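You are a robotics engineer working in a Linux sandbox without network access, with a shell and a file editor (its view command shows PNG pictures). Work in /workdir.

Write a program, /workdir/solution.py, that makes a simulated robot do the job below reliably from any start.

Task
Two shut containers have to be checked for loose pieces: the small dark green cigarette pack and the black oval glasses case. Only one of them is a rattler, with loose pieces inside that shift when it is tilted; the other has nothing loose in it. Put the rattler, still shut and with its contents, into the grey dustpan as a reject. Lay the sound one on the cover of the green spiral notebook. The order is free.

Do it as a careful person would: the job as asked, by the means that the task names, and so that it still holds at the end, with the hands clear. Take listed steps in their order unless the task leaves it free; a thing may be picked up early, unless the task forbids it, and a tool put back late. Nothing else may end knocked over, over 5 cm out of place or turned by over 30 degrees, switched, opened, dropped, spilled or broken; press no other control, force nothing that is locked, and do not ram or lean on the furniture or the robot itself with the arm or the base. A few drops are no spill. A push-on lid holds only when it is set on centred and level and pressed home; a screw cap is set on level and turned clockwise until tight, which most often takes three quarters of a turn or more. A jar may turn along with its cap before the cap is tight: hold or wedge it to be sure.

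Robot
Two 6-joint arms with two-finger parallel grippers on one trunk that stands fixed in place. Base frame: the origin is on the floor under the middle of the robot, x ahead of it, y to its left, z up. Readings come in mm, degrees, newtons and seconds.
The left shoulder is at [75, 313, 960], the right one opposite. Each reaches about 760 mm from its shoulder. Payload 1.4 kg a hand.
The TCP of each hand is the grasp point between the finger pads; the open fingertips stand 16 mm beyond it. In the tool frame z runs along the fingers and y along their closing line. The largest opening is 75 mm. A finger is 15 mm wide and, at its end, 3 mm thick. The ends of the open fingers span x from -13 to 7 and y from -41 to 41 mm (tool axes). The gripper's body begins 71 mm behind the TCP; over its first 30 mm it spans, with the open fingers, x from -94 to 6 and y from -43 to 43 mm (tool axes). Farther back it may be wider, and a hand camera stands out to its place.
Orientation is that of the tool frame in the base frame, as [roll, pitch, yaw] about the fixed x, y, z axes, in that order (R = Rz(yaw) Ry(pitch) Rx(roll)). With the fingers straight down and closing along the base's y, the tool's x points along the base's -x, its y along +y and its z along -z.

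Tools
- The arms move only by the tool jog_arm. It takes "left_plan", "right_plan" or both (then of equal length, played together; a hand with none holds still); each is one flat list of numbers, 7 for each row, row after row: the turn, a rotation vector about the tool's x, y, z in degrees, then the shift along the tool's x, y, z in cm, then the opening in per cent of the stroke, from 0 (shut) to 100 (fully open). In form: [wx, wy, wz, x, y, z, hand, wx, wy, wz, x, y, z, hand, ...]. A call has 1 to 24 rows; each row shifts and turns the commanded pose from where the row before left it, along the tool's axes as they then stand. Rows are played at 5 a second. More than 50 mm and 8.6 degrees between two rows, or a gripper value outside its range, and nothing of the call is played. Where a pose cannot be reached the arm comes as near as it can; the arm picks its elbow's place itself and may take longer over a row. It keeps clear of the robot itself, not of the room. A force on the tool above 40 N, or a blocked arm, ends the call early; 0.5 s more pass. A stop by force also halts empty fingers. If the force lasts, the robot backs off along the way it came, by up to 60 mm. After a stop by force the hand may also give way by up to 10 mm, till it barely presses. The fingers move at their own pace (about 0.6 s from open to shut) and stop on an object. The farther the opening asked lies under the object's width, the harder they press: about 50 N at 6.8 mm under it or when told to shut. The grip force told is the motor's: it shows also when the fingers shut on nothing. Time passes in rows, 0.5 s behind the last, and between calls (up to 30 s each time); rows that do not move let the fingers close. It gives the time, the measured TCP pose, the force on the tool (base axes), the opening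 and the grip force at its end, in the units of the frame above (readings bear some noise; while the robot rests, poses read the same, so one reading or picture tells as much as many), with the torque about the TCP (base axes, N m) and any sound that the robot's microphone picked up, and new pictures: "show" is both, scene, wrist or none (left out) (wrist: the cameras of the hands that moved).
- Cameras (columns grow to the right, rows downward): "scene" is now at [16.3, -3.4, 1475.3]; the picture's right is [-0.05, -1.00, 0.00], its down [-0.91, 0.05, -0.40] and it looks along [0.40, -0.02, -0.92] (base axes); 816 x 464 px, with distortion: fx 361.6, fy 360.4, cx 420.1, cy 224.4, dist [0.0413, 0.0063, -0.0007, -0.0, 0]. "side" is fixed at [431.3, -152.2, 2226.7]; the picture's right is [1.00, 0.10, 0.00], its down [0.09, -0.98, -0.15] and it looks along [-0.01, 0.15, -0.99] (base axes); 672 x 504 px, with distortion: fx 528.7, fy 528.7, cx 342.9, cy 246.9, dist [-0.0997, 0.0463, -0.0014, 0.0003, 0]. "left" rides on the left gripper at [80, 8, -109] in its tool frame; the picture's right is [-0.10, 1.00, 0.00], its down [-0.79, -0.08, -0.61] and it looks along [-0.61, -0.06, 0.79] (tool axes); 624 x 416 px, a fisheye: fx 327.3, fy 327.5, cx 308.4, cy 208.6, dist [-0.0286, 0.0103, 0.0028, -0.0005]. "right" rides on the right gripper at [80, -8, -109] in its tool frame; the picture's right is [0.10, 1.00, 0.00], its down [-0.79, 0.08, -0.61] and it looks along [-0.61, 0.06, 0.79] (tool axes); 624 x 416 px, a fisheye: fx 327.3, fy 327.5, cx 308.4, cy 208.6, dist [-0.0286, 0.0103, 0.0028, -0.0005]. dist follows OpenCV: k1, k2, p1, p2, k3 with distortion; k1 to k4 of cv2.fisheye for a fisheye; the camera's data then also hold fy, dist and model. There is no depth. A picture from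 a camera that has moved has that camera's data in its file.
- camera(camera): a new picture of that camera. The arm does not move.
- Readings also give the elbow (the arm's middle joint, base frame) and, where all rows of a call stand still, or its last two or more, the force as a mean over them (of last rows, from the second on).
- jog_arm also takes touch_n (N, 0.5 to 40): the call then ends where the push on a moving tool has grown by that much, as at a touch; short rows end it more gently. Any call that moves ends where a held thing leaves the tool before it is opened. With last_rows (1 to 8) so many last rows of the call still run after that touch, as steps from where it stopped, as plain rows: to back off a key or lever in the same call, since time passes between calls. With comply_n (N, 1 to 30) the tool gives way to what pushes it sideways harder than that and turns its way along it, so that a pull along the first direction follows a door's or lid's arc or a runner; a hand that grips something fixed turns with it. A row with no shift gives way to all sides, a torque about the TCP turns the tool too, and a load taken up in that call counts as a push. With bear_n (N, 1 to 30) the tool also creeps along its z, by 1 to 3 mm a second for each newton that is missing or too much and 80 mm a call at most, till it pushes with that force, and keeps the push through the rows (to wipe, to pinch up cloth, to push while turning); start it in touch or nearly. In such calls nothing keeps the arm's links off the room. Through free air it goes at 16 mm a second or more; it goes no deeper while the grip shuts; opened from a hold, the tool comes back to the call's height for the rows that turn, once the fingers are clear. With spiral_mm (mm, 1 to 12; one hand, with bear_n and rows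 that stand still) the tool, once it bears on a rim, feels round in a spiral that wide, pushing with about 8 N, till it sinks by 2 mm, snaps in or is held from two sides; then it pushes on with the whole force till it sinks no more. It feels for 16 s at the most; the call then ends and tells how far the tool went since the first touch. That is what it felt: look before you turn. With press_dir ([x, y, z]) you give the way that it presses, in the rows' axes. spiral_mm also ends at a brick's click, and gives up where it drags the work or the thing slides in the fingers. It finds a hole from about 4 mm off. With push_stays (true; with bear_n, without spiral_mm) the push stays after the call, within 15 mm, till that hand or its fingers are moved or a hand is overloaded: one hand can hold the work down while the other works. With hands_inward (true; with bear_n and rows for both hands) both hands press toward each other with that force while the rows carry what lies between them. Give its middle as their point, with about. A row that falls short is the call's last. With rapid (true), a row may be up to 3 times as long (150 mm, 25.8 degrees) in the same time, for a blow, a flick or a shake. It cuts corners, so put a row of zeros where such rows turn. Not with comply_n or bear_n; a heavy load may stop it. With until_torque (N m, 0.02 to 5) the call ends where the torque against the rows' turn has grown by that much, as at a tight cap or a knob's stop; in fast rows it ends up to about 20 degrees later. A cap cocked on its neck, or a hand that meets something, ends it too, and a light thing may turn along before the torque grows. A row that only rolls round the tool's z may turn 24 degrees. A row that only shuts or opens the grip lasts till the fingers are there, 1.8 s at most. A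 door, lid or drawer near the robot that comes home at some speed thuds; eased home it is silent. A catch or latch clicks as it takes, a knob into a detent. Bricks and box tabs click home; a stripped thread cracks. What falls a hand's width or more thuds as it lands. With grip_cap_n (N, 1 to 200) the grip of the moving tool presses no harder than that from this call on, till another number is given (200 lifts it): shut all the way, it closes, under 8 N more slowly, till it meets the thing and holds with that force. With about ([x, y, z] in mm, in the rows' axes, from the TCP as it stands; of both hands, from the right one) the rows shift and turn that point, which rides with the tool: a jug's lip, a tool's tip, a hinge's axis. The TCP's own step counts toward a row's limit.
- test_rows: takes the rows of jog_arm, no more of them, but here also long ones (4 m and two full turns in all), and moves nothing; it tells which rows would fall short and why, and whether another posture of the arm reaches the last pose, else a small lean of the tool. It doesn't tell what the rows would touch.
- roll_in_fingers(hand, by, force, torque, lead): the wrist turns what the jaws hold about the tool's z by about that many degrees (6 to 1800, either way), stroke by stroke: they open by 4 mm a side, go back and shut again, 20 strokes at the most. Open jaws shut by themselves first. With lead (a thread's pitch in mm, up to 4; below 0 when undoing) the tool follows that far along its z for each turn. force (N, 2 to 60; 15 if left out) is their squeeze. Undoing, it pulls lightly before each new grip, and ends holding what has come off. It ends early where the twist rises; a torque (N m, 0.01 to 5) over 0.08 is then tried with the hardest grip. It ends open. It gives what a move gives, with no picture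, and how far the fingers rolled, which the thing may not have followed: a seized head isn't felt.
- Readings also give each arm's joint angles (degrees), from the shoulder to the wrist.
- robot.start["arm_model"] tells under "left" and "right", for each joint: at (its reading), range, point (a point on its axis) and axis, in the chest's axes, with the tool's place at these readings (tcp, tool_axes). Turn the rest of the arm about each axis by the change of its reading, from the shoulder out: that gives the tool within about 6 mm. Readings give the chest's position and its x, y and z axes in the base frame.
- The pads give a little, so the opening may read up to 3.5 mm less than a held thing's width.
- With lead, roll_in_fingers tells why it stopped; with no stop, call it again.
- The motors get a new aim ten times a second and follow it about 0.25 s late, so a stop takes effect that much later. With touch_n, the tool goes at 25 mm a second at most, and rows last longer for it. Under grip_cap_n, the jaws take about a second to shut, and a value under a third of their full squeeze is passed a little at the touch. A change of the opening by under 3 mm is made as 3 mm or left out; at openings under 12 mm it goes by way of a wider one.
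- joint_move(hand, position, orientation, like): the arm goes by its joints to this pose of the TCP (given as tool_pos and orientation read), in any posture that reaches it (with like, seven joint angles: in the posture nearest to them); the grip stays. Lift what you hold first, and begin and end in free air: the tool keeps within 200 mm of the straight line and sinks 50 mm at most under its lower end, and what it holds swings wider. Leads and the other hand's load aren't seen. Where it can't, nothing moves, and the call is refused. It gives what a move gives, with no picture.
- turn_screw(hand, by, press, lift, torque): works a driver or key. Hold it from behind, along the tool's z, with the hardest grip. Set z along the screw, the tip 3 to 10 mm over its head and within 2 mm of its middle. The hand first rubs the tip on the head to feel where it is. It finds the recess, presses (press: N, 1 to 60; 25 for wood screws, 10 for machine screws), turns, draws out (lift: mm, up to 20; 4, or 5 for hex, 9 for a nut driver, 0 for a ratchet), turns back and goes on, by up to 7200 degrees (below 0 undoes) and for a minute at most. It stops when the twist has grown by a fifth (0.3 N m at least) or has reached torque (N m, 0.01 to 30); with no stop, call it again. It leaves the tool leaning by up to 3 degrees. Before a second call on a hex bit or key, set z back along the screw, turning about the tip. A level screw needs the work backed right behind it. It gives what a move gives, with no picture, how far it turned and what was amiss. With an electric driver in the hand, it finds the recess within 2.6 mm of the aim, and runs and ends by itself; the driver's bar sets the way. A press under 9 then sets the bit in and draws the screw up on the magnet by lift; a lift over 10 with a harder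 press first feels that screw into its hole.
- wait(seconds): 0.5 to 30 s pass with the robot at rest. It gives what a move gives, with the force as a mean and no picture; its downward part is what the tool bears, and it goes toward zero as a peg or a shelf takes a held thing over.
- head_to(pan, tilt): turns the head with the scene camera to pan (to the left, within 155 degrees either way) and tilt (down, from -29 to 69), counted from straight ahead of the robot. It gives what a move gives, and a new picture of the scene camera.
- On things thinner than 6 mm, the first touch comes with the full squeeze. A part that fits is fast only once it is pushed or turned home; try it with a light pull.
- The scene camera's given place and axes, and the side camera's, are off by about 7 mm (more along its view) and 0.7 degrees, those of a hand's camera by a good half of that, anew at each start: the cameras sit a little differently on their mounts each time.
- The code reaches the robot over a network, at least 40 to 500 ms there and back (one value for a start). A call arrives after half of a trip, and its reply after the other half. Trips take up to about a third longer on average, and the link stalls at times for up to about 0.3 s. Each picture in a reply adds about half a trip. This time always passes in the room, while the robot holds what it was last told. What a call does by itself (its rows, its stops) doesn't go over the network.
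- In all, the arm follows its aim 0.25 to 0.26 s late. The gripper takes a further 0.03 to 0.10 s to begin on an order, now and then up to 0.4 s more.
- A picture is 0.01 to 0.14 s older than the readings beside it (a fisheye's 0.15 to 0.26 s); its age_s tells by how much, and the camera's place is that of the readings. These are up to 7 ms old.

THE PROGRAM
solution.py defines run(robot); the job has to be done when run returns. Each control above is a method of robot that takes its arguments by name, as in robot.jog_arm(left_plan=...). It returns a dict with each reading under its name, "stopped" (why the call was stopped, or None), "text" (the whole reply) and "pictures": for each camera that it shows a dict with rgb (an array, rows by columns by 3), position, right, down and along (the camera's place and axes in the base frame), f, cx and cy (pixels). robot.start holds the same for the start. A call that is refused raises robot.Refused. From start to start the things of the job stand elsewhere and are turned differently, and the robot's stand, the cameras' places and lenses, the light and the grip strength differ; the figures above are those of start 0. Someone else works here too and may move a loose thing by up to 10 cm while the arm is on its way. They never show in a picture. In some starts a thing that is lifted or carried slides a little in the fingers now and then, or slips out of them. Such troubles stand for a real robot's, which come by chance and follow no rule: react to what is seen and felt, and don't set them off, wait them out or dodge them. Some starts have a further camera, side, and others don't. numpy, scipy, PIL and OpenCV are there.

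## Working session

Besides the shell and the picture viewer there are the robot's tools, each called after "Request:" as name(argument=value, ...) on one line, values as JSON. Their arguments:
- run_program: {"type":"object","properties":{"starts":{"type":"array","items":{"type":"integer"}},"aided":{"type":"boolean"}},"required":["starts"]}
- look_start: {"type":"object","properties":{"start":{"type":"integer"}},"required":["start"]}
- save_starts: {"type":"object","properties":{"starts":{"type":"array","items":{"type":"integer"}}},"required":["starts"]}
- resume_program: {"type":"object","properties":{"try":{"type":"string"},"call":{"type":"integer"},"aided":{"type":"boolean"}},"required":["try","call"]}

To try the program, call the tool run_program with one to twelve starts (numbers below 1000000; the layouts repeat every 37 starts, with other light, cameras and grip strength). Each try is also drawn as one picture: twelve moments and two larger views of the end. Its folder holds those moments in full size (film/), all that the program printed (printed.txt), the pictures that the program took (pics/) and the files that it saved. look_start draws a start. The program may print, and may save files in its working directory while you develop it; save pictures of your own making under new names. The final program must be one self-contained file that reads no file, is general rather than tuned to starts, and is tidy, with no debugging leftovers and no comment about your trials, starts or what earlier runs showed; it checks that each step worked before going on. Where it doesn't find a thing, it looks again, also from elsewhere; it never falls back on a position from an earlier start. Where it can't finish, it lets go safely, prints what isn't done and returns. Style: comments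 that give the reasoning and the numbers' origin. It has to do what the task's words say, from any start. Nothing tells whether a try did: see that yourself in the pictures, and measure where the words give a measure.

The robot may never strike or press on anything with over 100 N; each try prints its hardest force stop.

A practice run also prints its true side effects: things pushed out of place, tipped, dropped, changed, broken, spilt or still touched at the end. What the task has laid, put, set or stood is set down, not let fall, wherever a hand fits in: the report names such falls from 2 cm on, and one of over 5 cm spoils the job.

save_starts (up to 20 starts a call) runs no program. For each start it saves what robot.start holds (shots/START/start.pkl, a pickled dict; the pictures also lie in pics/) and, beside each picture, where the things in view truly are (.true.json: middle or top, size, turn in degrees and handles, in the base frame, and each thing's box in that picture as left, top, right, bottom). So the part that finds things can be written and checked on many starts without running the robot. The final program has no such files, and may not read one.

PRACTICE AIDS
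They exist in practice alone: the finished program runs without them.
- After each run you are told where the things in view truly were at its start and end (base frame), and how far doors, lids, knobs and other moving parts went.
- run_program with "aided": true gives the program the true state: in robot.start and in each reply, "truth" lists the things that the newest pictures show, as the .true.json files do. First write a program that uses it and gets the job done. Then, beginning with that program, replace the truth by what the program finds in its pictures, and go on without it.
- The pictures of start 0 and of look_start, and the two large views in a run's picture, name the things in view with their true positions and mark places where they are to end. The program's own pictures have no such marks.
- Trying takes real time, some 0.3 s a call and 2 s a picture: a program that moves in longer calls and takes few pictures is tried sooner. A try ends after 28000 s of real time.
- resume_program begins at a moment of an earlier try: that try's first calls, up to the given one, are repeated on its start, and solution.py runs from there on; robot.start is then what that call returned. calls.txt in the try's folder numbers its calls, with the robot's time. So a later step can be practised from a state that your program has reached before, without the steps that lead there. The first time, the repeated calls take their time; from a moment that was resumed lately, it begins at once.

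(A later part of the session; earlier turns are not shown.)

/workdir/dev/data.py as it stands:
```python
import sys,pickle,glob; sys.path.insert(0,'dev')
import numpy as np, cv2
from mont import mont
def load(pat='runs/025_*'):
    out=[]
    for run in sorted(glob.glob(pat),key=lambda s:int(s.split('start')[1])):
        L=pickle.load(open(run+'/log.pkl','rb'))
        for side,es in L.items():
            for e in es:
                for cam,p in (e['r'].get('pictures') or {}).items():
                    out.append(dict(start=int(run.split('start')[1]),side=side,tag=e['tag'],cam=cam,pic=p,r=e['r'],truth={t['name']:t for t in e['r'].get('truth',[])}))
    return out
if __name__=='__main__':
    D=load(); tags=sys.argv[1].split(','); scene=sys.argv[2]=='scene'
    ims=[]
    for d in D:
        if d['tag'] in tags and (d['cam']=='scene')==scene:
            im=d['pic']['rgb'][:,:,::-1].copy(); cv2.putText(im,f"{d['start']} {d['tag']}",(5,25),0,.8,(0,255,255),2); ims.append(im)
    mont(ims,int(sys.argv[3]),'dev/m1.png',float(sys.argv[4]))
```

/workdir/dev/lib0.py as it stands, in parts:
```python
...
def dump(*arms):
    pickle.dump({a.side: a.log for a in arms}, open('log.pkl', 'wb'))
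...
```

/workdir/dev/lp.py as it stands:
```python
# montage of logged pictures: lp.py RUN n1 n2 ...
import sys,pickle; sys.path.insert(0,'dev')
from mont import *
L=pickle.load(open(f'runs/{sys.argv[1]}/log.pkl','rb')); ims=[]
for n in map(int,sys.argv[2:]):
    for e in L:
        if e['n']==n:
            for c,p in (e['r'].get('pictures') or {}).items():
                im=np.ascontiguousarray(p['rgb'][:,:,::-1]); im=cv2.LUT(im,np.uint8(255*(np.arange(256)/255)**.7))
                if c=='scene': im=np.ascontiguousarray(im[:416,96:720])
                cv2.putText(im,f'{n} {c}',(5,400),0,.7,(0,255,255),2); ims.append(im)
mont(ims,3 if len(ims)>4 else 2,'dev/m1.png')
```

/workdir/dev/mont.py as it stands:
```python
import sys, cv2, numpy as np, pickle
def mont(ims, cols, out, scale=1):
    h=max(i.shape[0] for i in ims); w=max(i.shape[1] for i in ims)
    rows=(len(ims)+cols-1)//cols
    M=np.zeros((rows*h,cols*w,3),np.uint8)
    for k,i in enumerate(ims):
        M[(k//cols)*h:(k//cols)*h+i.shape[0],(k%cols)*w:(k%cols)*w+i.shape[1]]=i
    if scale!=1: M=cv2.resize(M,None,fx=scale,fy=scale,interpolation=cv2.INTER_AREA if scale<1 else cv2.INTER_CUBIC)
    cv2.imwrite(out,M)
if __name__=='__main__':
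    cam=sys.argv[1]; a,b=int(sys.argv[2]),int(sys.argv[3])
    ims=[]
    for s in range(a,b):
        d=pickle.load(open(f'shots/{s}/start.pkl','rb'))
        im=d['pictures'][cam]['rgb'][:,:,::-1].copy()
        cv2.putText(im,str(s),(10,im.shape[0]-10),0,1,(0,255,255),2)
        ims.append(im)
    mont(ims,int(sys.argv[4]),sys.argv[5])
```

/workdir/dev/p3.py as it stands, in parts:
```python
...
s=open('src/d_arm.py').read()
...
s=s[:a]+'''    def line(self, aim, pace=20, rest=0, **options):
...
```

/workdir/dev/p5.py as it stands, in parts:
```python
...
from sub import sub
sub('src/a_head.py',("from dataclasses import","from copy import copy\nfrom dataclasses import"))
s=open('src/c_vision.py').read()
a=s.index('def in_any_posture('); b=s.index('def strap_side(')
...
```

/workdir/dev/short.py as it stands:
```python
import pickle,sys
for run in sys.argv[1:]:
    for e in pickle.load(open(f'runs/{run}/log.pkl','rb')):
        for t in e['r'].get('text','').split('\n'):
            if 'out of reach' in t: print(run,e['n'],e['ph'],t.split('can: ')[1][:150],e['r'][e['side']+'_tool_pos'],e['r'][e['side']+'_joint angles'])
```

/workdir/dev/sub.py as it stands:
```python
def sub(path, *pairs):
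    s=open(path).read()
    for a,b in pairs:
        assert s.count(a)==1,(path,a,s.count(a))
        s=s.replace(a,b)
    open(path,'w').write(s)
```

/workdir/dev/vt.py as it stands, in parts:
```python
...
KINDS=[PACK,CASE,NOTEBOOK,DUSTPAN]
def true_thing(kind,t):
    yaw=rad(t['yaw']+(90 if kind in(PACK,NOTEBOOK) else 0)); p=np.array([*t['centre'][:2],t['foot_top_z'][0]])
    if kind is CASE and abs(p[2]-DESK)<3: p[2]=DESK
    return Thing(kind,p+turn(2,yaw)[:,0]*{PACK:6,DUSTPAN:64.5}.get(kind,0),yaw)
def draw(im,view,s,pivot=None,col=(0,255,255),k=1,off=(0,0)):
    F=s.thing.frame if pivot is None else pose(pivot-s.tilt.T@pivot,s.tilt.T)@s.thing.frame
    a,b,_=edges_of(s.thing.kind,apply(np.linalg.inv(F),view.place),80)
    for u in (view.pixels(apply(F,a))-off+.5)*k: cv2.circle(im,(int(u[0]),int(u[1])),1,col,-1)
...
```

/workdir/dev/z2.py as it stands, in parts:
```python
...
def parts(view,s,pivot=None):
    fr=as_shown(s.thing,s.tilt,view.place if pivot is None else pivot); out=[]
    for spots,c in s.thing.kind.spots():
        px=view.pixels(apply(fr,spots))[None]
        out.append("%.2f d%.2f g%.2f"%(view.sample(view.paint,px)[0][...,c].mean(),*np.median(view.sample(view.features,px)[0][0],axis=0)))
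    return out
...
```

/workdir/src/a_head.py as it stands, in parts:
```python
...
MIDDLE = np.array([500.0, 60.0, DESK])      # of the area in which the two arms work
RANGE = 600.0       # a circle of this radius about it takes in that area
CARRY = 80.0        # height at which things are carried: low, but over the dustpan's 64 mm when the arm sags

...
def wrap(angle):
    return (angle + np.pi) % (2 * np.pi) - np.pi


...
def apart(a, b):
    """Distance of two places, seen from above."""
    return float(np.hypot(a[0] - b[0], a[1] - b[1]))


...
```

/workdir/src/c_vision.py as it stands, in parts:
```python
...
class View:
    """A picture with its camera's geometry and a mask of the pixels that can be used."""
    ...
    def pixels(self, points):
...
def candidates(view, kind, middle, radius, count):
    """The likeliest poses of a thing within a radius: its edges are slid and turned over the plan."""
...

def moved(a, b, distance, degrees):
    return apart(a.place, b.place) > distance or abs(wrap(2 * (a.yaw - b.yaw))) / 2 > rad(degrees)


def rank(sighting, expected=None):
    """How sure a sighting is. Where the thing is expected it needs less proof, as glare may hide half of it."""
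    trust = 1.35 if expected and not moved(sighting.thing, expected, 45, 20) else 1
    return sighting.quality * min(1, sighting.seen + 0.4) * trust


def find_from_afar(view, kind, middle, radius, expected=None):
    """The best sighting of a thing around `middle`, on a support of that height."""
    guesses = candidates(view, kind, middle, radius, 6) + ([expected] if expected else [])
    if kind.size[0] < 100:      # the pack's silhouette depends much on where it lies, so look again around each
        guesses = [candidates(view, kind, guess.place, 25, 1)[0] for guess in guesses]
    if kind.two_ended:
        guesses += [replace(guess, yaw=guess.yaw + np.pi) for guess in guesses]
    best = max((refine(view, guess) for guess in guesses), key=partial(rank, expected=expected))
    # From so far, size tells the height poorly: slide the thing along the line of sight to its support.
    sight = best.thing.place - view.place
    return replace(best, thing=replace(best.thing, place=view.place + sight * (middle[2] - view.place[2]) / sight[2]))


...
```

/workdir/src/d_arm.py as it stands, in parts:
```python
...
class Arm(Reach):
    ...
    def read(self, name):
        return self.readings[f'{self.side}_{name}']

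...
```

Request:
run_program(starts=[148,149,150,151,152,154,155,156,157,158,159,164], aided=true)

```text
start 148: the program ran to its end; ended at 254 s after 113 calls; force stops 0; side effects: none; picture: runs/040_start148/film.png
truly, at the start (base frame, mm): cigarette pack middle [619.0, 269.0, 753.0], turned -146.0 degrees; dustpan middle [423.0, -243.0, 775.0], turned 80.0 degrees; glasses case middle [372.0, 119.0, 763.0], turned -6.0 degrees; notebook middle [658.0, 85.0, 749.0], turned -7.0 degrees
truly, at the end (base frame, mm): cigarette pack middle [440.0, -197.0, 757.0], turned -112.0 degrees; dustpan middle [423.0, -243.0, 775.0], turned 80.0 degrees; glasses case middle [628.0, 121.0, 776.0], turned -72.0 degrees; notebook middle [658.0, 85.0, 749.0], turned -7.0 degrees
truly, parts that move: cigarette pack lid turns from 0 (shut) to 150 (open) degrees: -0 at the start, -0 to 1 on the way, -0 at the end; cover of the yellow paperback book turns from 0 (shut) to 180 (open) degrees: -0 at the start, -0 to -0 on the way, -0 at the end; front half of the yellow paperback book turns from 0 (shut) to 180 (open) degrees: -0 at the start, -0 to -0 on the way, -0 at the end; cover of the blue paperback book turns from 0 (shut) to 180 (open) degrees: -0 at the start, -0 to -0 on the way, -0 at the end; front half of the blue paperback book turns from 0 (shut) to 180 (open) degrees: -0 at the start, -0 to -0 on the way, -0 at the end
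Looking again: left arm: stopped in row 1 (left hand): the held thing left the tool; the commanded pose is now the measured one.
Tilted the glasses case: nothing was heard or felt.
Tilted the cigarette pack: nothing was heard or felt.
Done: the glasses case lies on the notebook and the cigarette pack lies in the dustpan.

start 149: the program ran to its end; ended at 170 s after 92 calls; force stops 0; side effects: none; picture: runs/040_start149/film.png
truly, at the start (base frame, mm): cigarette pack middle [776.0, 307.0, 753.0], turned -4.0 degrees; dustpan middle [437.0, -358.0, 775.0], turned 89.0 degrees; glasses case middle [374.0, 56.0, 763.0], turned -161.0 degrees; notebook middle [590.0, -35.0, 749.0], turned 85.0 degrees
truly, at the end (base frame, mm): cigarette pack middle [445.0, -303.0, 757.0], turned 77.0 degrees; dustpan middle [436.0, -362.0, 775.0], turned 89.0 degrees; glasses case middle [578.0, -29.0, 776.0], turned -179.0 degrees; notebook middle [590.0, -35.0, 749.0], turned 85.0 degrees; cigarette pack lid middle [404.0, -294.0, 760.0], turned to 0.0 degrees (shut 0.0, open 150.0)
truly, parts that move: cigarette pack lid turns from 0 (shut) to 150 (open) degrees: -0 at the start, -0 to -0 on the way, 0 at the end; cover of the white paperback book turns from 0 (shut) to 180 (open) degrees: -0 at the start, -0 to -0 on the way, -0 at the end; front half of the white paperback book turns from 0 (shut) to 180 (open) degrees: -0 at the start, -0 to -0 on the way, -0 at the end; cover of the pale pink paperback book turns from 0 (shut) to 180 (open) degrees: -0 at the start, -0 to -0 on the way, -0 at the end; front half of the pale pink paperback book turns from 0 (shut) to 180 (open) degrees: -0 at the start, -0 to -0 on the way, -0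 at the end; cover of the black paperback book turns from 0 (shut) to 180 (open) degrees: -0 at the start, -0 to -0 on the way, -0 at the end; front half of the black paperback book turns from 0 (shut) to 180 (open) degrees: -0 at the start, -0 to -0 on the way, -0 at the end; cover of the yellow paperback book turns from 0 (shut) to 180 (open) degrees: -0 at the start, -0 to -0 on the way, -0 at the end
Tilted the glasses case: nothing was heard or felt.
Tilted the cigarette pack: nothing was heard or felt.
Done: the glasses case lies on the notebook and the cigarette pack lies in the dustpan.

start 150: the program ran to its end; ended at 336 s after 135 calls; force stops 0; side effects: none; picture: runs/040_start150/film.png
truly, at the start (base frame, mm): cigarette pack middle [764.0, 179.0, 753.0], turned 44.0 degrees; dustpan middle [378.0, -444.0, 775.0], turned 103.0 degrees; glasses case middle [444.0, 170.0, 763.0], turned -158.0 degrees; notebook middle [530.0, 20.0, 749.0], turned 90.0 degrees; cover of the yellow paperback book middle [648.0, -162.0, 775.0], turned to -0.0 degrees (shut 0.0, open 180.0); front half of the yellow paperback book middle [648.0, -162.0, 772.0], turned to -0.0 degrees (shut 0.0, open 180.0); yellow paperback book middle [648.0, -162.0, 765.0], turned -94.0 degrees; cover of the blue paperback book middle [650.0, -165.0, 760.0], turned to -0.0 degrees (shut 0.0, open 180.0); front half of the blue paperback book middle [650.0, -165.0, 756.0], turned to -0.0 degrees (shut 0.0, open 180.0); blue paperback book middle [650.0, -165.0, 747.0], turned -86.0 degrees
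truly, at the end (base frame, mm): cigarette pack middle [372.0, -399.0, 757.0], turned 89.0 degrees; dustpan middle [378.0, -443.0, 775.0], turned 102.0 degrees; glasses case middle [527.0, 23.0, 776.0], turned 175.0 degrees; notebook middle [530.0, 20.0, 749.0], turned 90.0 degrees; cigarette pack lid middle [330.0, -398.0, 760.0], turned to 0.0 degrees (shut 0.0, open 150.0)
truly, parts that move: cover of the yellow paperback book turns from 0 (shut) to 180 (open) degrees: -0 at the start, -0 to -0 on the way, -0 at the end; front half of the yellow paperback book turns from 0 (shut) to 180 (open) degrees: -0 at the start, -0 to -0 on the way, -0 at the end; cover of the blue paperback book turns from 0 (shut) to 180 (open) degrees: -0 at the start, -0 to -0 on the way, -0 at the end; front half of the blue paperback book turns from 0 (shut) to 180 (open) degrees: -0 at the start, -0 to -0 on the way, -0 at the end; cigarette pack lid turns from 0 (shut) to 150 (open) degrees: -0 at the start, -0 to -0 on the way, 0 at the end; cover of the white paperback book turns from 0 (shut) to 180 (open) degrees: -0 at the start, -0 to -0 on the way, -0 at the end; front half of the white paperback book turns from 0 (shut) to 180 (open) degrees: -0 at the start, -0 to -0 on the way, -0 at the end; cover of the pale pink paperback book turns from 0 (shut) to 180 (open) degrees: -0 at the start, -0 to -0 on the way, -0 at the end
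Looking again: the dustpan was not found.
Looking again: the dustpan was not found.
Looking again: the dustpan was not found.
Looking again: the dustpan was not found.
Looking again: the glasses case has been moved.
Tilted the glasses case: nothing was heard or felt.
Tilted the cigarette pack: nothing was heard or felt.
Done: the glasses case lies on the notebook and the cigarette pack lies in the dustpan.

start 151: the program ran to its end; ended at 261 s after 129 calls; force stops 0; side effects: none; picture: runs/040_start151/film.png
truly, at the start (base frame, mm): cigarette pack middle [749.0, 244.0, 753.0], turned 74.0 degrees; dustpan middle [430.0, -159.0, 775.0], turned -83.0 degrees; glasses case middle [355.0, 244.0, 763.0], turned 90.0 degrees; notebook middle [580.0, 120.0, 749.0], turned 90.0 degrees
truly, at the end (base frame, mm): cigarette pack middle [440.0, -207.0, 757.0], turned -67.0 degrees; dustpan middle [430.0, -159.0, 775.0], turned -83.0 degrees; glasses case middle [576.0, 145.0, 776.0], turned 173.0 degrees; notebook middle [582.0, 120.0, 749.0], turned 90.0 degrees
truly, parts that move: cigarette pack lid turns from 0 (shut) to 150 (open) degrees: -0 at the start, -0 to 0.7 on the way, -0 at the end; cover of the yellow paperback book turns from 0 (shut) to 180 (open) degrees: -0 at the start, -0 to -0 on the way, -0 at the end; front half of the yellow paperback book turns from 0 (shut) to 180 (open) degrees: -0 at the start, -0 to -0 on the way, -0 at the end; cover of the blue paperback book turns from 0 (shut) to 180 (open) degrees: -0 at the start, -0 to -0 on the way, -0 at the end; front half of the blue paperback book turns from 0 (shut) to 180 (open) degrees: -0 at the start, -0 to -0 on the way, -0 at the end; cover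 of the white paperback book turns from 0 (shut) to 180 (open) degrees: -0 at the start, -0 to -0 on the way, -0 at the end; front half of the white paperback book turns from 0 (shut) to 180 (open) degrees: -0 at the start, -0 to -0 on the way, -0 at the end; cover of the pale pink paperback book turns from 0 (shut) to 180 (open) degrees: -0 at the start, -0 to -0 on the way, -0 at the end
Tilted the glasses case: nothing was heard or felt.
Looking again: left arm: the glasses case is no longer in the fingers.
Tilted the cigarette pack: nothing was heard or felt.
Done: the glasses case lies on the notebook and the cigarette pack lies in the dustpan.

start 152: the program ran to its end; ended at 183 s after 88 calls; force stops 0; side effects: none; picture: runs/040_start152/film.png
truly, at the start (base frame, mm): cigarette pack middle [605.0, 359.0, 753.0], turned 8.0 degrees; dustpan middle [423.0, -318.0, 775.0], turned 90.0 degrees; glasses case middle [423.0, 198.0, 763.0], turned 177.0 degrees; notebook middle [530.0, 70.0, 749.0], turned 90.0 degrees; cigarette pack lid middle [599.0, 400.0, 756.0], turned to -0.0 degrees (shut 0.0, open 150.0); cover of the yellow paperback book middle [648.0, -112.0, 775.0], turned to -0.0 degrees (shut 0.0, open 180.0); front half of the yellow paperback book middle [648.0, -112.0, 772.0], turned to -0.0 degrees (shut 0.0, open 180.0)
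truly, at the end (base frame, mm): cigarette pack middle [437.0, -276.0, 757.0], turned 78.0 degrees; dustpan middle [423.0, -319.0, 775.0], turned 90.0 degrees; glasses case middle [574.0, 84.0, 776.0], turned 180.0 degrees; notebook middle [530.0, 70.0, 749.0], turned 90.0 degrees
truly, parts that move: cigarette pack lid turns from 0 (shut) to 150 (open) degrees: -0 at the start, -0 to 0.1 on the way, 0 at the end; cover of the yellow paperback book turns from 0 (shut) to 180 (open) degrees: -0 at the start, -0 to -0 on the way, -0 at the end; front half of the yellow paperback book turns from 0 (shut) to 180 (open) degrees: -0 at the start, -0 to -0 on the way, -0 at the end; cover of the pale pink paperback book turns from 0 (shut) to 180 (open) degrees: -0 at the start, -0 to -0 on the way, -0 at the end; front half of the pale pink paperback book turns from 0 (shut) to 180 (open) degrees: -0 at the start, -0 to -0 on the way, -0 at the end; cover of the white paperback book turns from 0 (shut) to 180 (open) degrees: -0 at the start, -0 to -0 on the way, -0 at the end; front half of the white paperback book turns from 0 (shut) to 180 (open) degrees: -0 at the start, -0 to -0 on the way, -0 at the end; cover of the black paperback book turns from 0 (shut) to 180 (open) degrees: -0 at the start, -0 to -0 on the way, -0 at the end
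Tilted the glasses case: nothing was heard or felt.
Tilted the cigarette pack: nothing was heard or felt.
Done: the glasses case lies on the notebook and the cigarette pack lies in the dustpan.

start 154: the program ran to its end; ended at 122 s after 71 calls; force stops 0; side effects: none; picture: runs/040_start154/film.png
truly, at the start (base frame, mm): cigarette pack middle [637.0, 470.0, 753.0], turned 130.0 degrees; dustpan middle [406.0, -320.0, 775.0], turned 85.0 degrees; glasses case middle [347.0, 321.0, 763.0], turned -93.0 degrees; notebook middle [623.0, 89.0, 749.0], turned -108.0 degrees
truly, at the end (base frame, mm): cigarette pack middle [424.0, -276.0, 757.0], turned 71.0 degrees; dustpan middle [406.0, -320.0, 775.0], turned 85.0 degrees; glasses case middle [629.0, 87.0, 776.0], turned 160.0 degrees; notebook middle [623.0, 89.0, 749.0], turned -108.0 degrees
truly, parts that move: cigarette pack lid turns from 0 (shut) to 150 (open) degrees: -0 at the start, -0 to -0 on the way, -0 at the end; cover of the yellow paperback book turns from 0 (shut) to 180 (open) degrees: -0 at the start, -0 to -0 on the way, -0 at the end; front half of the yellow paperback book turns from 0 (shut) to 180 (open) degrees: -0 at the start, -0 to -0 on the way, -0 at the end; cover of the blue paperback book turns from 0 (shut) to 180 (open) degrees: -0 at the start, -0 to -0 on the way, -0 at the end; front half of the blue paperback book turns from 0 (shut) to 180 (open) degrees: -0 at the start, -0 to -0 on the way, -0 at the end; cover of the pale pink paperback book turns from 0 (shut) to 180 (open) degrees: -0 at the start, -0 to -0 on the way, -0 at the end; front half of the pale pink paperback book turns from 0 (shut) to 180 (open) degrees: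 -0 at the start, -0 to -0 on the way, -0 at the end; cover of the black paperback book turns from 0 (shut) to 180 (open) degrees: -0 at the start, -0 to -0 on the way, -0 at the end
Tilted the glasses case: nothing was heard or felt.
Tilted the cigarette pack: nothing was heard or felt.
Done: the glasses case lies on the notebook and the cigarette pack lies in the dustpan.

start 155: the program ran to its end; ended at 195 s after 101 calls; force stops 0; side effects: none; picture: runs/040_start155/film.png
truly, at the start (base frame, mm): cigarette pack middle [673.0, 261.0, 753.0], turned -12.0 degrees; dustpan middle [423.0, -368.0, 775.0], turned 90.0 degrees; glasses case middle [320.0, 246.0, 763.0], turned -37.0 degrees; notebook middle [568.0, 15.0, 749.0], turned -88.0 degrees
truly, at the end (base frame, mm): cigarette pack middle [422.0, -324.0, 757.0], turned -106.0 degrees; dustpan middle [422.0, -374.0, 775.0], turned 91.0 degrees; glasses case middle [566.0, 27.0, 776.0], turned -3.0 degrees; notebook middle [568.0, 15.0, 749.0], turned -88.0 degrees
truly, parts that move: cigarette pack lid turns from 0 (shut) to 150 (open) degrees: -0 at the start, -0 to -0 on the way, 0 at the end; cover of the white paperback book turns from 0 (shut) to 180 (open) degrees: -0 at the start, -0 to -0 on the way, -0 at the end; front half of the white paperback book turns from 0 (shut) to 180 (open) degrees: -0 at the start, -0 to -0 on the way, -0 at the end; cover of the pale pink paperback book turns from 0 (shut) to 180 (open) degrees: -0 at the start, -0 to -0 on the way, -0 at the end; front half of the pale pink paperback book turns from 0 (shut) to 180 (open) degrees: -0 at the start, -0 to -0 on the way, -0 at the end; cover of the yellow paperback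 book turns from 0 (shut) to 180 (open) degrees: -0 at the start, -0 to -0 on the way, -0 at the end; front half of the yellow paperback book turns from 0 (shut) to 180 (open) degrees: -0 at the start, -0 to -0 on the way, -0 at the end; cover of the blue paperback book turns from 0 (shut) to 180 (open) degrees: -0 at the start, -0 to -0 on the way, -0 at the end
Tilted the glasses case: nothing was heard or felt.
Tilted the cigarette pack: nothing was heard or felt.
Done: the glasses case lies on the notebook and the cigarette pack lies in the dustpan.

start 156: the program ran to its end; ended at 152 s after 78 calls; force stops 0; side effects: none; picture: runs/040_start156/film.png
truly, at the start (base frame, mm): cigarette pack middle [710.0, 407.0, 753.0], turned -135.0 degrees; dustpan middle [378.0, -343.0, 775.0], turned 88.0 degrees; glasses case middle [318.0, 340.0, 763.0], turned -83.0 degrees; notebook middle [498.0, 77.0, 749.0], turned 82.0 degrees; cover of the yellow paperback book middle [648.0, -112.0, 775.0], turned to -0.0 degrees (shut 0.0, open 180.0); front half of the yellow paperback book middle [648.0, -112.0, 772.0], turned to -0.0 degrees (shut 0.0, open 180.0); yellow paperback book middle [648.0, -112.0, 765.0], turned -94.0 degrees
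truly, at the end (base frame, mm): cigarette pack middle [378.0, -288.0, 757.0], turned -107.0 degrees; dustpan middle [380.0, -336.0, 775.0], turned 88.0 degrees; glasses case middle [483.0, 83.0, 776.0], turned 175.0 degrees; notebook middle [498.0, 77.0, 749.0], turned 82.0 degrees; cigarette pack lid middle [418.0, -301.0, 760.0], turned to 0.0 degrees (shut 0.0, open 150.0)
truly, parts that move: cover of the yellow paperback book turns from 0 (shut) to 180 (open) degrees: -0 at the start, -0 to -0 on the way, -0 at the end; front half of the yellow paperback book turns from 0 (shut) to 180 (open) degrees: -0 at the start, -0 to -0 on the way, -0 at the end; cigarette pack lid turns from 0 (shut) to 150 (open) degrees: -0 at the start, -0 to -0 on the way, 0 at the end; cover of the white paperback book turns from 0 (shut) to 180 (open) degrees: -0 at the start, -0 to -0 on the way, -0 at the end; front half of the white paperback book turns from 0 (shut) to 180 (open) degrees: -0 at the start, -0 to -0 on the way, -0 at the end; cover of the pale pink paperback book turns from 0 (shut) to 180 (open) degrees: -0 at the start, -0 to -0 on the way, -0 at the end; front half of the pale pink paperback book turns from 0 (shut) to 180 (open) degrees: -0 at the start, -0 to -0 on the way, -0 at the end; cover of the black paperback book turns from 0 (shut) to 180 (open) degrees: -0 at the start, -0 to -0 on the way, -0 at the end
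Tilted the glasses case: nothing was heard or felt.
Tilted the cigarette pack: nothing was heard or felt.
Done: the glasses case lies on the notebook and the cigarette pack lies in the dustpan.

start 157: the program ran to its end; ended at 197 s after 94 calls; force stops 0; side effects: none; picture: runs/040_start157/film.png
truly, at the start (base frame, mm): cigarette pack middle [762.0, 202.0, 753.0], turned -61.0 degrees; dustpan middle [473.0, -318.0, 775.0], turned 90.0 degrees; glasses case middle [418.0, 340.0, 763.0], turned -34.0 degrees; notebook middle [466.0, 34.0, 749.0], turned -28.0 degrees
truly, at the end (base frame, mm): cigarette pack middle [457.0, -272.0, 757.0], turned -107.0 degrees; dustpan middle [478.0, -320.0, 775.0], turned 90.0 degrees; glasses case middle [466.0, 41.0, 776.0], turned -120.0 degrees; notebook middle [466.0, 34.0, 749.0], turned -28.0 degrees
truly, parts that move: cigarette pack lid turns from 0 (shut) to 150 (open) degrees: -0 at the start, -0 to -0 on the way, 0 at the end; cover of the yellow paperback book turns from 0 (shut) to 180 (open) degrees: -0 at the start, -0 to -0 on the way, -0 at the end; front half of the yellow paperback book turns from 0 (shut) to 180 (open) degrees: -0 at the start, -0 to -0 on the way, -0 at the end; cover of the blue paperback book turns from 0 (shut) to 180 (open) degrees: -0 at the start, -0 to -0 on the way, -0 at the end; front half of the blue paperback book turns from 0 (shut) to 180 (open) degrees: -0 at the start, -0 to -0 on the way, -0 at the end; cover of the white paperback book turns from 0 (shut) to 180 (open) degrees: -0 at the start, -0 to -0 on the way, -0 at the end; front half of the white paperback book turns from 0 (shut) to 180 (open) degrees: -0 at the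 start, -0 to -0 on the way, -0 at the end; cover of the pale pink paperback book turns from 0 (shut) to 180 (open) degrees: -0 at the start, -0 to -0 on the way, -0 at the end
Tilted the glasses case: nothing was heard or felt.
Tilted the cigarette pack: nothing was heard or felt.
Done: the glasses case lies on the notebook and the cigarette pack lies in the dustpan.

start 158: the program ran to its end; ended at 175 s after 85 calls; force stops 0; side effects: none; picture: runs/040_start158/film.png
truly, at the start (base frame, mm): cigarette pack middle [682.0, 322.0, 753.0], turned -87.0 degrees; dustpan middle [423.0, -318.0, 775.0], turned 90.0 degrees; glasses case middle [333.0, 218.0, 763.0], turned -60.0 degrees; notebook middle [573.0, 88.0, 749.0], turned -83.0 degrees; cover of the yellow paperback book middle [648.0, -112.0, 775.0], turned to -0.0 degrees (shut 0.0, open 180.0); front half of the yellow paperback book middle [648.0, -112.0, 772.0], turned to -0.0 degrees (shut 0.0, open 180.0); yellow paperback book middle [648.0, -112.0, 765.0], turned -94.0 degrees; cover of the blue paperback book middle [650.0, -115.0, 760.0], turned to -0.0 degrees (shut 0.0, open 180.0)
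truly, at the end (base frame, mm): cigarette pack middle [417.0, -266.0, 757.0], turned -100.0 degrees; dustpan middle [423.0, -318.0, 775.0], turned 90.0 degrees; glasses case middle [566.0, 96.0, 776.0], turned 0.0 degrees; notebook middle [573.0, 88.0, 749.0], turned -83.0 degrees
truly, parts that move: cover of the yellow paperback book turns from 0 (shut) to 180 (open) degrees: -0 at the start, -0 to -0 on the way, -0 at the end; front half of the yellow paperback book turns from 0 (shut) to 180 (open) degrees: -0 at the start, -0 to -0 on the way, -0 at the end; cover of the blue paperback book turns from 0 (shut) to 180 (open) degrees: -0 at the start, -0 to -0 on the way, -0 at the end; cigarette pack lid turns from 0 (shut) to 150 (open) degrees: -0 at the start, -0 to 0.7 on the way, -0 at the end; front half of the blue paperback book turns from 0 (shut) to 180 (open) degrees: -0 at the start, -0 to -0 on the way, -0 at the end; cover of the pale pink paperback book turns from 0 (shut) to 180 (open) degrees: -0 at the start, -0 to -0 on the way, -0 at the end; front half of the pale pink paperback book turns from 0 (shut) to 180 (open) degrees: -0 at the start, -0 to -0 on the way, -0 at the end; cover of the white paperback book turns from 0 (shut) to 180 (open) degrees: -0 at the start, -0 to -0 on the way, -0 at the end
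Tilted the glasses case: nothing was heard or felt.
Tilted the cigarette pack: nothing was heard or felt.
Done: the glasses case lies on the notebook and the cigarette pack lies in the dustpan.

start 159: the program ran to its end; ended at 154 s after 74 calls; force stops 0; side effects: none; picture: runs/040_start159/film.png
truly, at the start (base frame, mm): cigarette pack middle [624.0, 376.0, 753.0], turned 51.0 degrees; dustpan middle [447.0, -309.0, 775.0], turned 86.0 degrees; glasses case middle [399.0, 320.0, 763.0], turned 62.0 degrees; notebook middle [464.0, 74.0, 749.0], turned -164.0 degrees; cigarette pack lid middle [591.0, 403.0, 756.0], turned to -0.0 degrees (shut 0.0, open 150.0)
truly, at the end (base frame, mm): cigarette pack middle [474.0, -278.0, 757.0], turned 72.0 degrees; dustpan middle [447.0, -309.0, 775.0], turned 86.0 degrees; glasses case middle [468.0, 80.0, 776.0], turned -74.0 degrees; notebook middle [464.0, 74.0, 749.0], turned -164.0 degrees
truly, parts that move: cigarette pack lid turns from 0 (shut) to 150 (open) degrees: -0 at the start, -0 to -0 on the way, -0 at the end; cover of the yellow paperback book turns from 0 (shut) to 180 (open) degrees: -0 at the start, -0 to -0 on the way, -0 at the end; front half of the yellow paperback book turns from 0 (shut) to 180 (open) degrees: -0 at the start, -0 to -0 on the way, -0 at the end; cover of the blue paperback book turns from 0 (shut) to 180 (open) degrees: -0 at the start, -0 to -0 on the way, -0 at the end; front half of the blue paperback book turns from 0 (shut) to 180 (open) degrees: -0 at the start, -0 to -0 on the way, -0 at the end; cover of the pale pink paperback book turns from 0 (shut) to 180 (open) degrees: -0 at the start, -0 to -0 on the way, -0 at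 the end; front half of the pale pink paperback book turns from 0 (shut) to 180 (open) degrees: -0 at the start, -0 to -0 on the way, -0 at the end; cover of the black paperback book turns from 0 (shut) to 180 (open) degrees: -0 at the start, -0 to -0 on the way, -0 at the end
Looking again: the glasses case has been moved.
Tilted the glasses case: nothing was heard or felt.
Tilted the cigarette pack: nothing was heard or felt.
Done: the glasses case lies on the notebook and the cigarette pack lies in the dustpan.

start 164: the program ran to its end; ended at 191 s after 98 calls; force stops 0; side effects: none; picture: runs/040_start164/film.png
truly, at the start (base frame, mm): cigarette pack middle [582.0, 526.0, 753.0], turned 97.0 degrees; dustpan middle [760.0, -209.0, 775.0], turned -48.0 degrees; glasses case middle [284.0, 161.0, 763.0], turned 123.0 degrees; notebook middle [573.0, 37.0, 749.0], turned 54.0 degrees; cover of the black paperback book middle [379.0, 788.0, 771.0], turned to -0.0 degrees (shut 0.0, open 180.0); front half of the black paperback book middle [380.0, 788.0, 765.0], turned to -0.0 degrees (shut 0.0, open 180.0); cigarette pack lid middle [541.0, 521.0, 756.0], turned to -0.0 degrees (shut 0.0, open 150.0); black paperback book middle [380.0, 788.0, 755.0], turned -46.0 degrees; cover of the pale pink paperback book middle [485.0, 751.0, 751.0], turned to -0.0 degrees (shut 0.0, open 180.0); front half of the pale pink paperback book middle [485.0, 751.0, 749.0], turned to -0.0 degrees (shut 0.0, open 180.0); pale pink paperback book middle [485.0, 751.0, 745.0], turned 4.0 degrees
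truly, at the end (base frame, mm): cigarette pack middle [721.0, -228.0, 757.0], turned 117.0 degrees; dustpan middle [752.0, -201.0, 775.0], turned -52.0 degrees; glasses case middle [573.0, 34.0, 776.0], turned 145.0 degrees; notebook middle [574.0, 37.0, 749.0], turned 54.0 degrees; cover of the black paperback book middle [379.0, 788.0, 771.0], turned to -0.0 degrees (shut 0.0, open 180.0); front half of the black paperback book middle [380.0, 788.0, 765.0], turned to -0.0 degrees (shut 0.0, open 180.0); black paperback book middle [380.0, 788.0, 755.0], turned -46.0 degrees
truly, parts that move: cover of the black paperback book turns from 0 (shut) to 180 (open) degrees: -0 at the start, -0 to -0 on the way, -0 at the end; front half of the black paperback book turns from 0 (shut) to 180 (open) degrees: -0 at the start, -0 to -0 on the way, -0 at the end; cigarette pack lid turns from 0 (shut) to 150 (open) degrees: -0 at the start, -0 to -0 on the way, 0 at the end; cover of the pale pink paperback book turns from 0 (shut) to 180 (open) degrees: -0 at the start, -0 to -0 on the way, -0 at the end; front half of the pale pink paperback book turns from 0 (shut) to 180 (open) degrees: -0 at the start, -0 to -0 on the way, -0 at the end; cover of the yellow paperback book turns from 0 (shut) to 180 (open) degrees: -0 at the start, -0 to -0 on the way, -0 at the end; front half of the yellow paperback book turns from 0 (shut) to 180 (open) degrees: -0 at the start, -0 to -0 on the way, -0 at the end; cover of the blue paperback book turns from 0 (shut) to 180 (open) degrees: -0 at the start, -0 to -0 on the way, -0 at the end
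Tilted the glasses case: nothing was heard or felt.
Tilted the cigarette pack: nothing was heard or felt.
Looking again: right arm: it did not get to where it was sent.
Done: the glasses case lies on the notebook and the cigarette pack lies in the dustpan.
```

```bash
cd /workdir; grep "see dustpan" runs/040_start150/trace.txt | cut -c1-110 | head -32; python dev/lp.py 040_start150 3 4 5 6 7 8 9; python dev/short.py 040_start164
```

```text
   see dustpan [958 -353 743] 80  q0.44 s1.00 [0.0 0.0] TRUE [378 -444 775] 103.0 t0
   see dustpan [951 -347 743] -89  q0.44 s1.00 [0.0 0.0] TRUE [378 -444 775] 103.0 t0
   see dustpan [948 -339 743] -89  q0.45 s1.00 [0.0 0.0] TRUE [378 -444 775] 103.0 t0
   see dustpan [822 -460 743] 40  q0.47 s0.69 [0.0 0.0] TRUE [378 -444 775] 103.0 t0
   see dustpan [930 -308 743] 89  q0.42 s1.00 [0.0 0.0] TRUE [378 -444 775] 103.0 t0
   see dustpan [951 -344 743] -89  q0.42 s1.00 [0.0 0.0] TRUE [378 -444 775] 103.0 t0
   see dustpan [951 -346 743] -89  q0.43 s1.00 [0.0 0.0] TRUE [378 -444 775] 103.0 t0
   see dustpan [948 -339 743] -89  q0.44 s1.00 [0.0 0.0] TRUE [378 -444 775] 103.0 t0
   see dustpan [819 -460 743] 40  q0.47 s0.69 [0.0 0.0] TRUE [378 -444 775] 103.0 t0
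   see dustpan [919 -309 743] 89  q0.42 s0.99 [0.0 0.0] TRUE [378 -444 775] 103.0 t0
   see dustpan [953 -352 743] 80  q0.46 s1.00 [0.0 0.0] TRUE [378 -444 775] 103.0 t0
   see dustpan [951 -346 743] -90  q0.40 s1.00 [0.0 0.0] TRUE [378 -444 775] 103.0 t0
   see dustpan [954 -348 743] 83  q0.46 s1.00 [0.0 0.0] TRUE [378 -444 775] 103.0 t0
   see dustpan [825 -462 743] 40  q0.49 s0.68 [0.0 0.0] TRUE [378 -444 775] 103.0 t0
   see dustpan [933 -307 743] 89  q0.39 s0.99 [0.0 0.0] TRUE [378 -444 775] 103.0 t0
   see dustpan [951 -343 743] -89  q0.43 s1.00 [0.0 0.0] TRUE [378 -444 775] 103.0 t0
   see dustpan [950 -346 743] -90  q0.44 s1.00 [0.0 0.0] TRUE [378 -444 775] 103.0 t0
   see dustpan [948 -347 743] 83  q0.47 s1.00 [0.0 0.0] TRUE [378 -444 775] 103.0 t0
   see dustpan [671 -192 743] 85  q0.48 s0.71 [0.0 0.0] TRUE [378 -444 775] 103.0 t0
   see dustpan [922 -309 743] 89  q0.42 s1.00 [0.0 0.0] TRUE [378 -444 775] 103.0 t0
   see dustpan [379 -418 743] -75  q0.47 s1.00 [0.0 0.0] TRUE [378 -444 775] 103.0 t0
   see dustpan [951 -347 743] -89  q0.42 s1.00 [0.0 0.0] TRUE [378 -444 775] 103.0 t0
   see dustpan [369 -385 743] 103  q0.91 s1.00 [0.0 0.0] TRUE [378 -444 775] 103.0 t0
   see dustpan [370 -385 743] 103  q0.89 s1.00 [0.0 0.0] TRUE [378 -444 775] 103.0 t0
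   see dustpan [379 -418 743] -74  q0.46 s1.00 [0.0 0.0] TRUE [378 -444 775] 103.0 t0
   see dustpan [951 -347 743] -89  q0.43 s1.00 [0.0 0.0] TRUE [378 -444 775] 103.0 t0
   see dustpan [369 -385 743] 103  q0.91 s1.00 [0.0 0.0] TRUE [378 -444 775] 103.0 t0
   see dustpan [370 -385 743] 103  q0.88 s1.00 [0.0 0.0] TRUE [378 -444 775] 103.0 t0
   see dustpan [370 -385 743] 103  q0.88 s1.00 [0.0 0.0] TRUE [378 -444 775] 103.0 t0
   see dustpan [380 -419 743] -75  q0.47 s1.00 [0.0 0.0] TRUE [378 -444 775] 103.0 t0
   see dustpan [951 -347 743] -89  q0.42 s1.00 [0.0 0.0] TRUE [378 -444 775] 103.0 t0
   see dustpan [369 -385 743] 103  q0.91 s1.00 [0.0 0.0] TRUE [378 -444 775] 103.0 t0Traceback (most recent call last):
  File "/workdir/dev/short.py", line 5, in <module>
    if 'out of reach' in t: print(run,e['n'],e['ph'],t.split('can: ')[1][:150],e['r'][e['side']+'_tool_pos'],e['r'][e['side']+'_joint angles'])
                                                                                      ~^^^^^^^^
KeyError: 'side'
```

View /workdir/dev/m1.png

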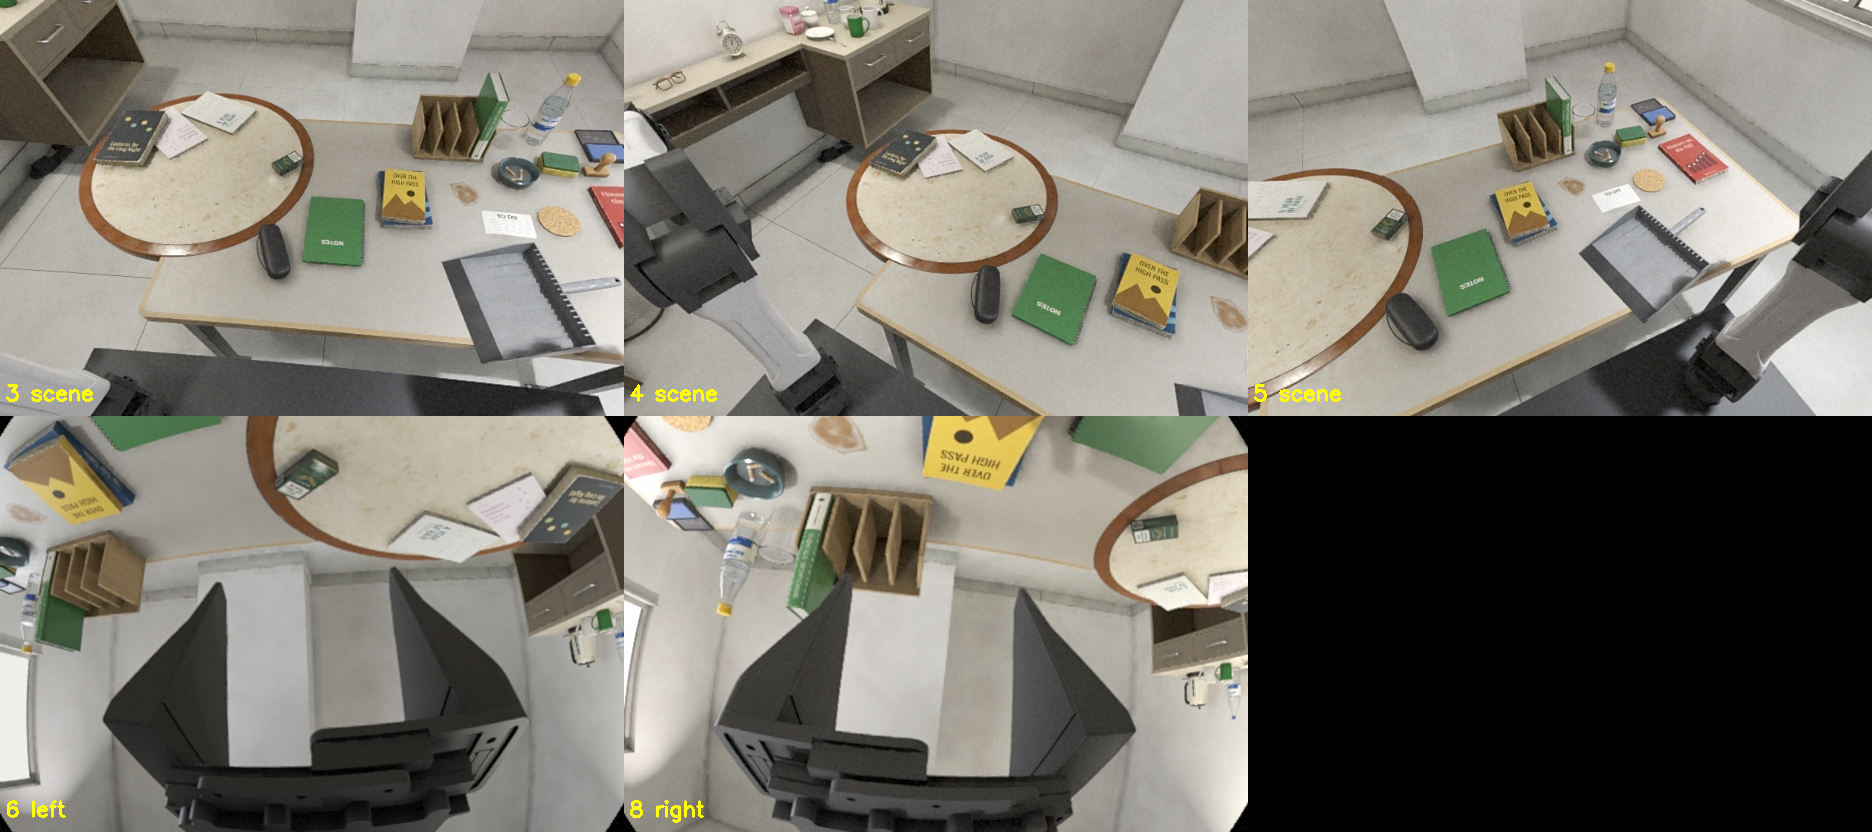

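```bash
cd /workdir; cat dev/vt.py | head -30; cat > dev/t30.py <<'E'
# survey test over logged head pictures: t30.py [kinds]
import sys,os,glob,pickle,time,json; sys.path.insert(0,'dev')
exec(open('dev/vt.py').read()); exec(open('src/d_arm.py').read())
from multiprocessing import Pool
cv2.setNumThreads(1); np.set_printoptions(precision=0,suppress=True)
def collect():
    D=[]
    for f in sorted(glob.glob('runs/03[1-6]*/log.pkl')+glob.glob('runs/04*/log.pkl')+glob.glob('runs/05*/log.pkl')):
        L=[e for e in pickle.load(open(f,'rb')) if e['call']=='head_to' and e['r'].get('truth')]
        first=[e for e in L if e['k']['pan']==5]; pick=first[:1]+first[-1:]+[e for e in L if e['k']['pan']==-25][:1]
        D+=[(f.split('/')[1]+':%d'%e['n'],e['r']['pictures']['scene'],{t['name']:t for t in e['r']['truth']}) for e in pick]
    pickle.dump(D,open('dev/heads.pkl','wb'))
if sys.argv[1]=='collect': collect(); sys.exit()
D=pickle.load(open('dev/heads.pkl','rb'))
KS=[k for k in KINDS if k.name[0] in sys.argv[1]]
def one(i):
    name,p,T=D[i]; v=View(p); out=[]
    for k in KS:
        if k.name not in T: continue
        t0=time.process_time(); s=find_from_afar(v,k,MIDDLE,RANGE); t=true_thing(k,T[k.name])
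        out.append((name,k.name,rank(s),apart(s.thing.place,t.place),abs(np.degrees(wrap((s.thing.yaw-t.yaw)*(1 if k.two_ended else 2)))),time.process_time()-t0))
    return out
with Pool(2) as p: R=sum(p.map(one,range(len(D))),[])
for k in KS:
    r=[x for x in R if x[1]==k.name]; print(k.name,len(r),'rank pct',np.round(np.percentile([x[2] for x in r],[0,5,25,50])*100),'t %.1f'%np.mean([x[5] for x in r]))
    for x in r:
        if x[2]<.7 or x[3]>45 or x[4]>12: print('   %s %.2f e%.0f y%.0f'%(x[0],*x[2:5]))
E
export OMP_NUM_THREADS=1; python dev/t30.py collect; time python dev/t30.py d
```

```text
import sys,pickle,json,glob,time; sys.path.insert(0,'dev')
exec(''.join(open(f).read() for f in sorted(glob.glob('src/[a-c]_*.py'))))
from data import load; from mont import mont
KINDS=[PACK,CASE,NOTEBOOK,DUSTPAN]
def true_thing(kind,t):
    yaw=rad(t['yaw']+(90 if kind in(PACK,NOTEBOOK) else 0)); p=np.array([*t['centre'][:2],t['foot_top_z'][0]])
    if kind is CASE and abs(p[2]-DESK)<3: p[2]=DESK
    return Thing(kind,p+turn(2,yaw)[:,0]*{PACK:6,DUSTPAN:64.5}.get(kind,0),yaw)
def draw(im,view,s,pivot=None,col=(0,255,255),k=1,off=(0,0)):
    F=s.thing.frame if pivot is None else pose(pivot-s.tilt.T@pivot,s.tilt.T)@s.thing.frame
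    a,b,_=edges_of(s.thing.kind,apply(np.linalg.inv(F),view.place),80)
    for u in (view.pixels(apply(F,a))-off+.5)*k: cv2.circle(im,(int(u[0]),int(u[1])),1,col,-1)
def err(a,b):
    dy=wrap(a.yaw-b.yaw) if a.kind.two_ended else wrap(2*(a.yaw-b.yaw))/2
    return np.r_[a.place-b.place,np.degrees(dy)]
def scenes():
    out=[(f"s{d['start']}",d['pic'],d['truth']) for d in load() if d['tag']=='survey']
    for n in range(37):
        d=pickle.load(open(f'shots/{n}/start.pkl','rb'))['pictures']['scene']
        out.append((str(n),d,{x['name']:x for x in json.load(open(f'shots/{n}/pics/000_scene.true.json'))['things']}))
    return out
def tool_of(r,side): return pose(r[side+'_tool_pos'],Rotation.from_euler('xyz',r[side+'_orientation'],degrees=True).as_matrix())
def wrist_views(tags,D=None):
    D=D or load(); M={}; out=[]
    for d in D:
        if d['cam']!='scene' and d['r'][d['cam']+'_width']>73:
            m,q=fit_mount(View(d['pic']),tool_of(d['r'],d['cam'])); key=d['start'],d['cam']
            M.setdefault(key,[]).append((q,m))
    for d in D:
        if d['cam']!='scene' and d['tag'] in tags:
dustpan 69 rank pct [44. 74. 84. 92.] t 0.4
   040_start150:3 0.44 e595 y23
   040_start150:5 0.45 e586 y168
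real	0m16.565s
user	0m27.669s
sys	0m1.189s
```

```bash
cd /workdir; export OMP_NUM_THREADS=1; python dev/t30.py cgn; python - <<'E'
import sys; sys.path.insert(0,'dev')
from sub import sub
sub('src/a_head.py',
("""RANGE = 600.0       # a circle of this radius about it takes in that area
""",""))
sub('src/c_vision.py',
('''def find_from_afar(view, kind, middle, radius, expected=None):
    """The best sighting of a thing around `middle`, on a support of that height."""
    guesses = candidates(view, kind, middle, radius, 6) + ([expected] if expected else [])
    if kind.size[0] < 100:      # the pack's silhouette depends much on where it lies, so look again around each
        guesses = [candidates(view, kind, guess.place, 25, 1)[0] for guess in guesses]
''','''def find_from_afar(view, kind, middle=MIDDLE, steps=TILES, expected=None):
    """The best sighting of a thing on a support of that height, within 260 mm of these steps from the middle."""
    guesses = [guess for step in steps for guess in candidates(view, kind, middle + step, 260, 3)]
    guesses += [expected] if expected else []
'''),
('''def moved(a, b, distance, degrees):''','''# A thing's outline changes with the angle that it is seen from, so the desk is searched in six parts.
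TILES = [(x, y, 0) for x in (-140, 180) for y in (-400, 0, 400)]


def moved(a, b, distance, degrees):'''))
E
sed -i 's/find_from_afar(v,k,MIDDLE,RANGE)/find_from_afar(v,k)/' dev/t30.py; echo NEW; python dev/t30.py cgnd
```

```text
cigarette pack 69 rank pct [63. 71. 80. 88.] t 0.8
   040_start151:3 0.63 e17 y2
   040_start151:5 0.69 e14 y0
   040_start164:98 0.64 e8 y2
glasses case 69 rank pct [41. 70. 93. 99.] t 0.2
   031_start16:89 0.72 e852 y135
   031_start16:66 0.68 e620 y33
   031_start5:106 0.41 e812 y156
   031_start5:59 0.41 e812 y136
   033_start5:49 0.63 e29 y0
   040_start149:92 0.74 e18 y15
notebook 69 rank pct [ 79.  81.  96. 100.] t 0.1
NEW
cigarette pack 69 rank pct [63. 71. 80. 89.] t 0.9
   040_start151:3 0.63 e17 y2
   040_start151:5 0.69 e14 y0
   040_start164:98 0.64 e8 y2
glasses case 69 rank pct [56. 66. 93. 98.] t 0.4
   031_start16:89 0.74 e616 y26
   031_start16:66 0.68 e620 y33
   031_start5:106 0.63 e613 y20
   031_start5:59 0.56 e1231 y87
   032_start1:88 0.78 e709 y156
   033_start5:49 0.63 e29 y2
   033_start5:22 0.65 e21 y1
notebook 69 rank pct [ 79.  81.  96. 100.] t 0.4
dustpan 69 rank pct [73. 75. 89. 91.] t 1.1
```

```bash
cd /workdir; export OMP_NUM_THREADS=1; cat > dev/t31.py <<'E'
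import sys,os,glob,pickle,time,json; sys.path.insert(0,'dev')
exec(open('dev/vt.py').read()); exec(open('src/d_arm.py').read())
D={d[0]:d[1:] for d in pickle.load(open('dev/heads.pkl','rb'))}; ims=[]
for a in sys.argv[1:]:
    name,k=a.split(','); k=[x for x in KINDS if x.name[0]==k][0]; p,T=D[name]; v=View(p); t=true_thing(k,T[k.name]); s=find_from_afar(v,k)
    print(name,T[k.name]['centre'],T[k.name]['tilt'],s.thing.place.round(),rank(s))
    for th in (t,s.thing):
        u,w=np.clip(v.pixels(th.place).astype(int),0,[815,463]); im=np.pad(p['rgb'],((60,60),(60,60),(0,0)))[w:w+120,u:u+120,::-1]
        im=cv2.resize(im,(300,300),interpolation=cv2.INTER_CUBIC)
        if th is s.thing: draw(im,v,s,k=2.5,off=(u-60,w-60))
        cv2.putText(im,name[4:],(2,16),0,.6,(0,0,255),2); ims.append(im)
mont(ims,4,'dev/m1.png')
E
python dev/t31.py 031_start16:89,g 031_start5:106,g 032_start1:88,g 040_start149:92,g 040_start164:98,c 040_start151:3,c
```

```text
031_start16:89 [140.0, 581.0, 984.0] 46 [509.  89. 743.] 0.7391304347826086
031_start5:106 [138.0, 580.0, 982.0] 33 [735. 720. 743.] 0.6324786324786325
032_start1:88 [598.0, -31.0, 776.0] 1 [792. 651. 743.] 0.7777777777777778
040_start149:92 [578.0, -29.0, 776.0] 15 [586. -21. 743.] 0.811965811965812
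040_start164:98 [721.0, -228.0, 757.0] 0 [ 708. -231.  743.] 0.6414141414141414
040_start151:3 [749.0, 244.0, 753.0] 0 [757. 256. 743.] 0.6258097477633544
```

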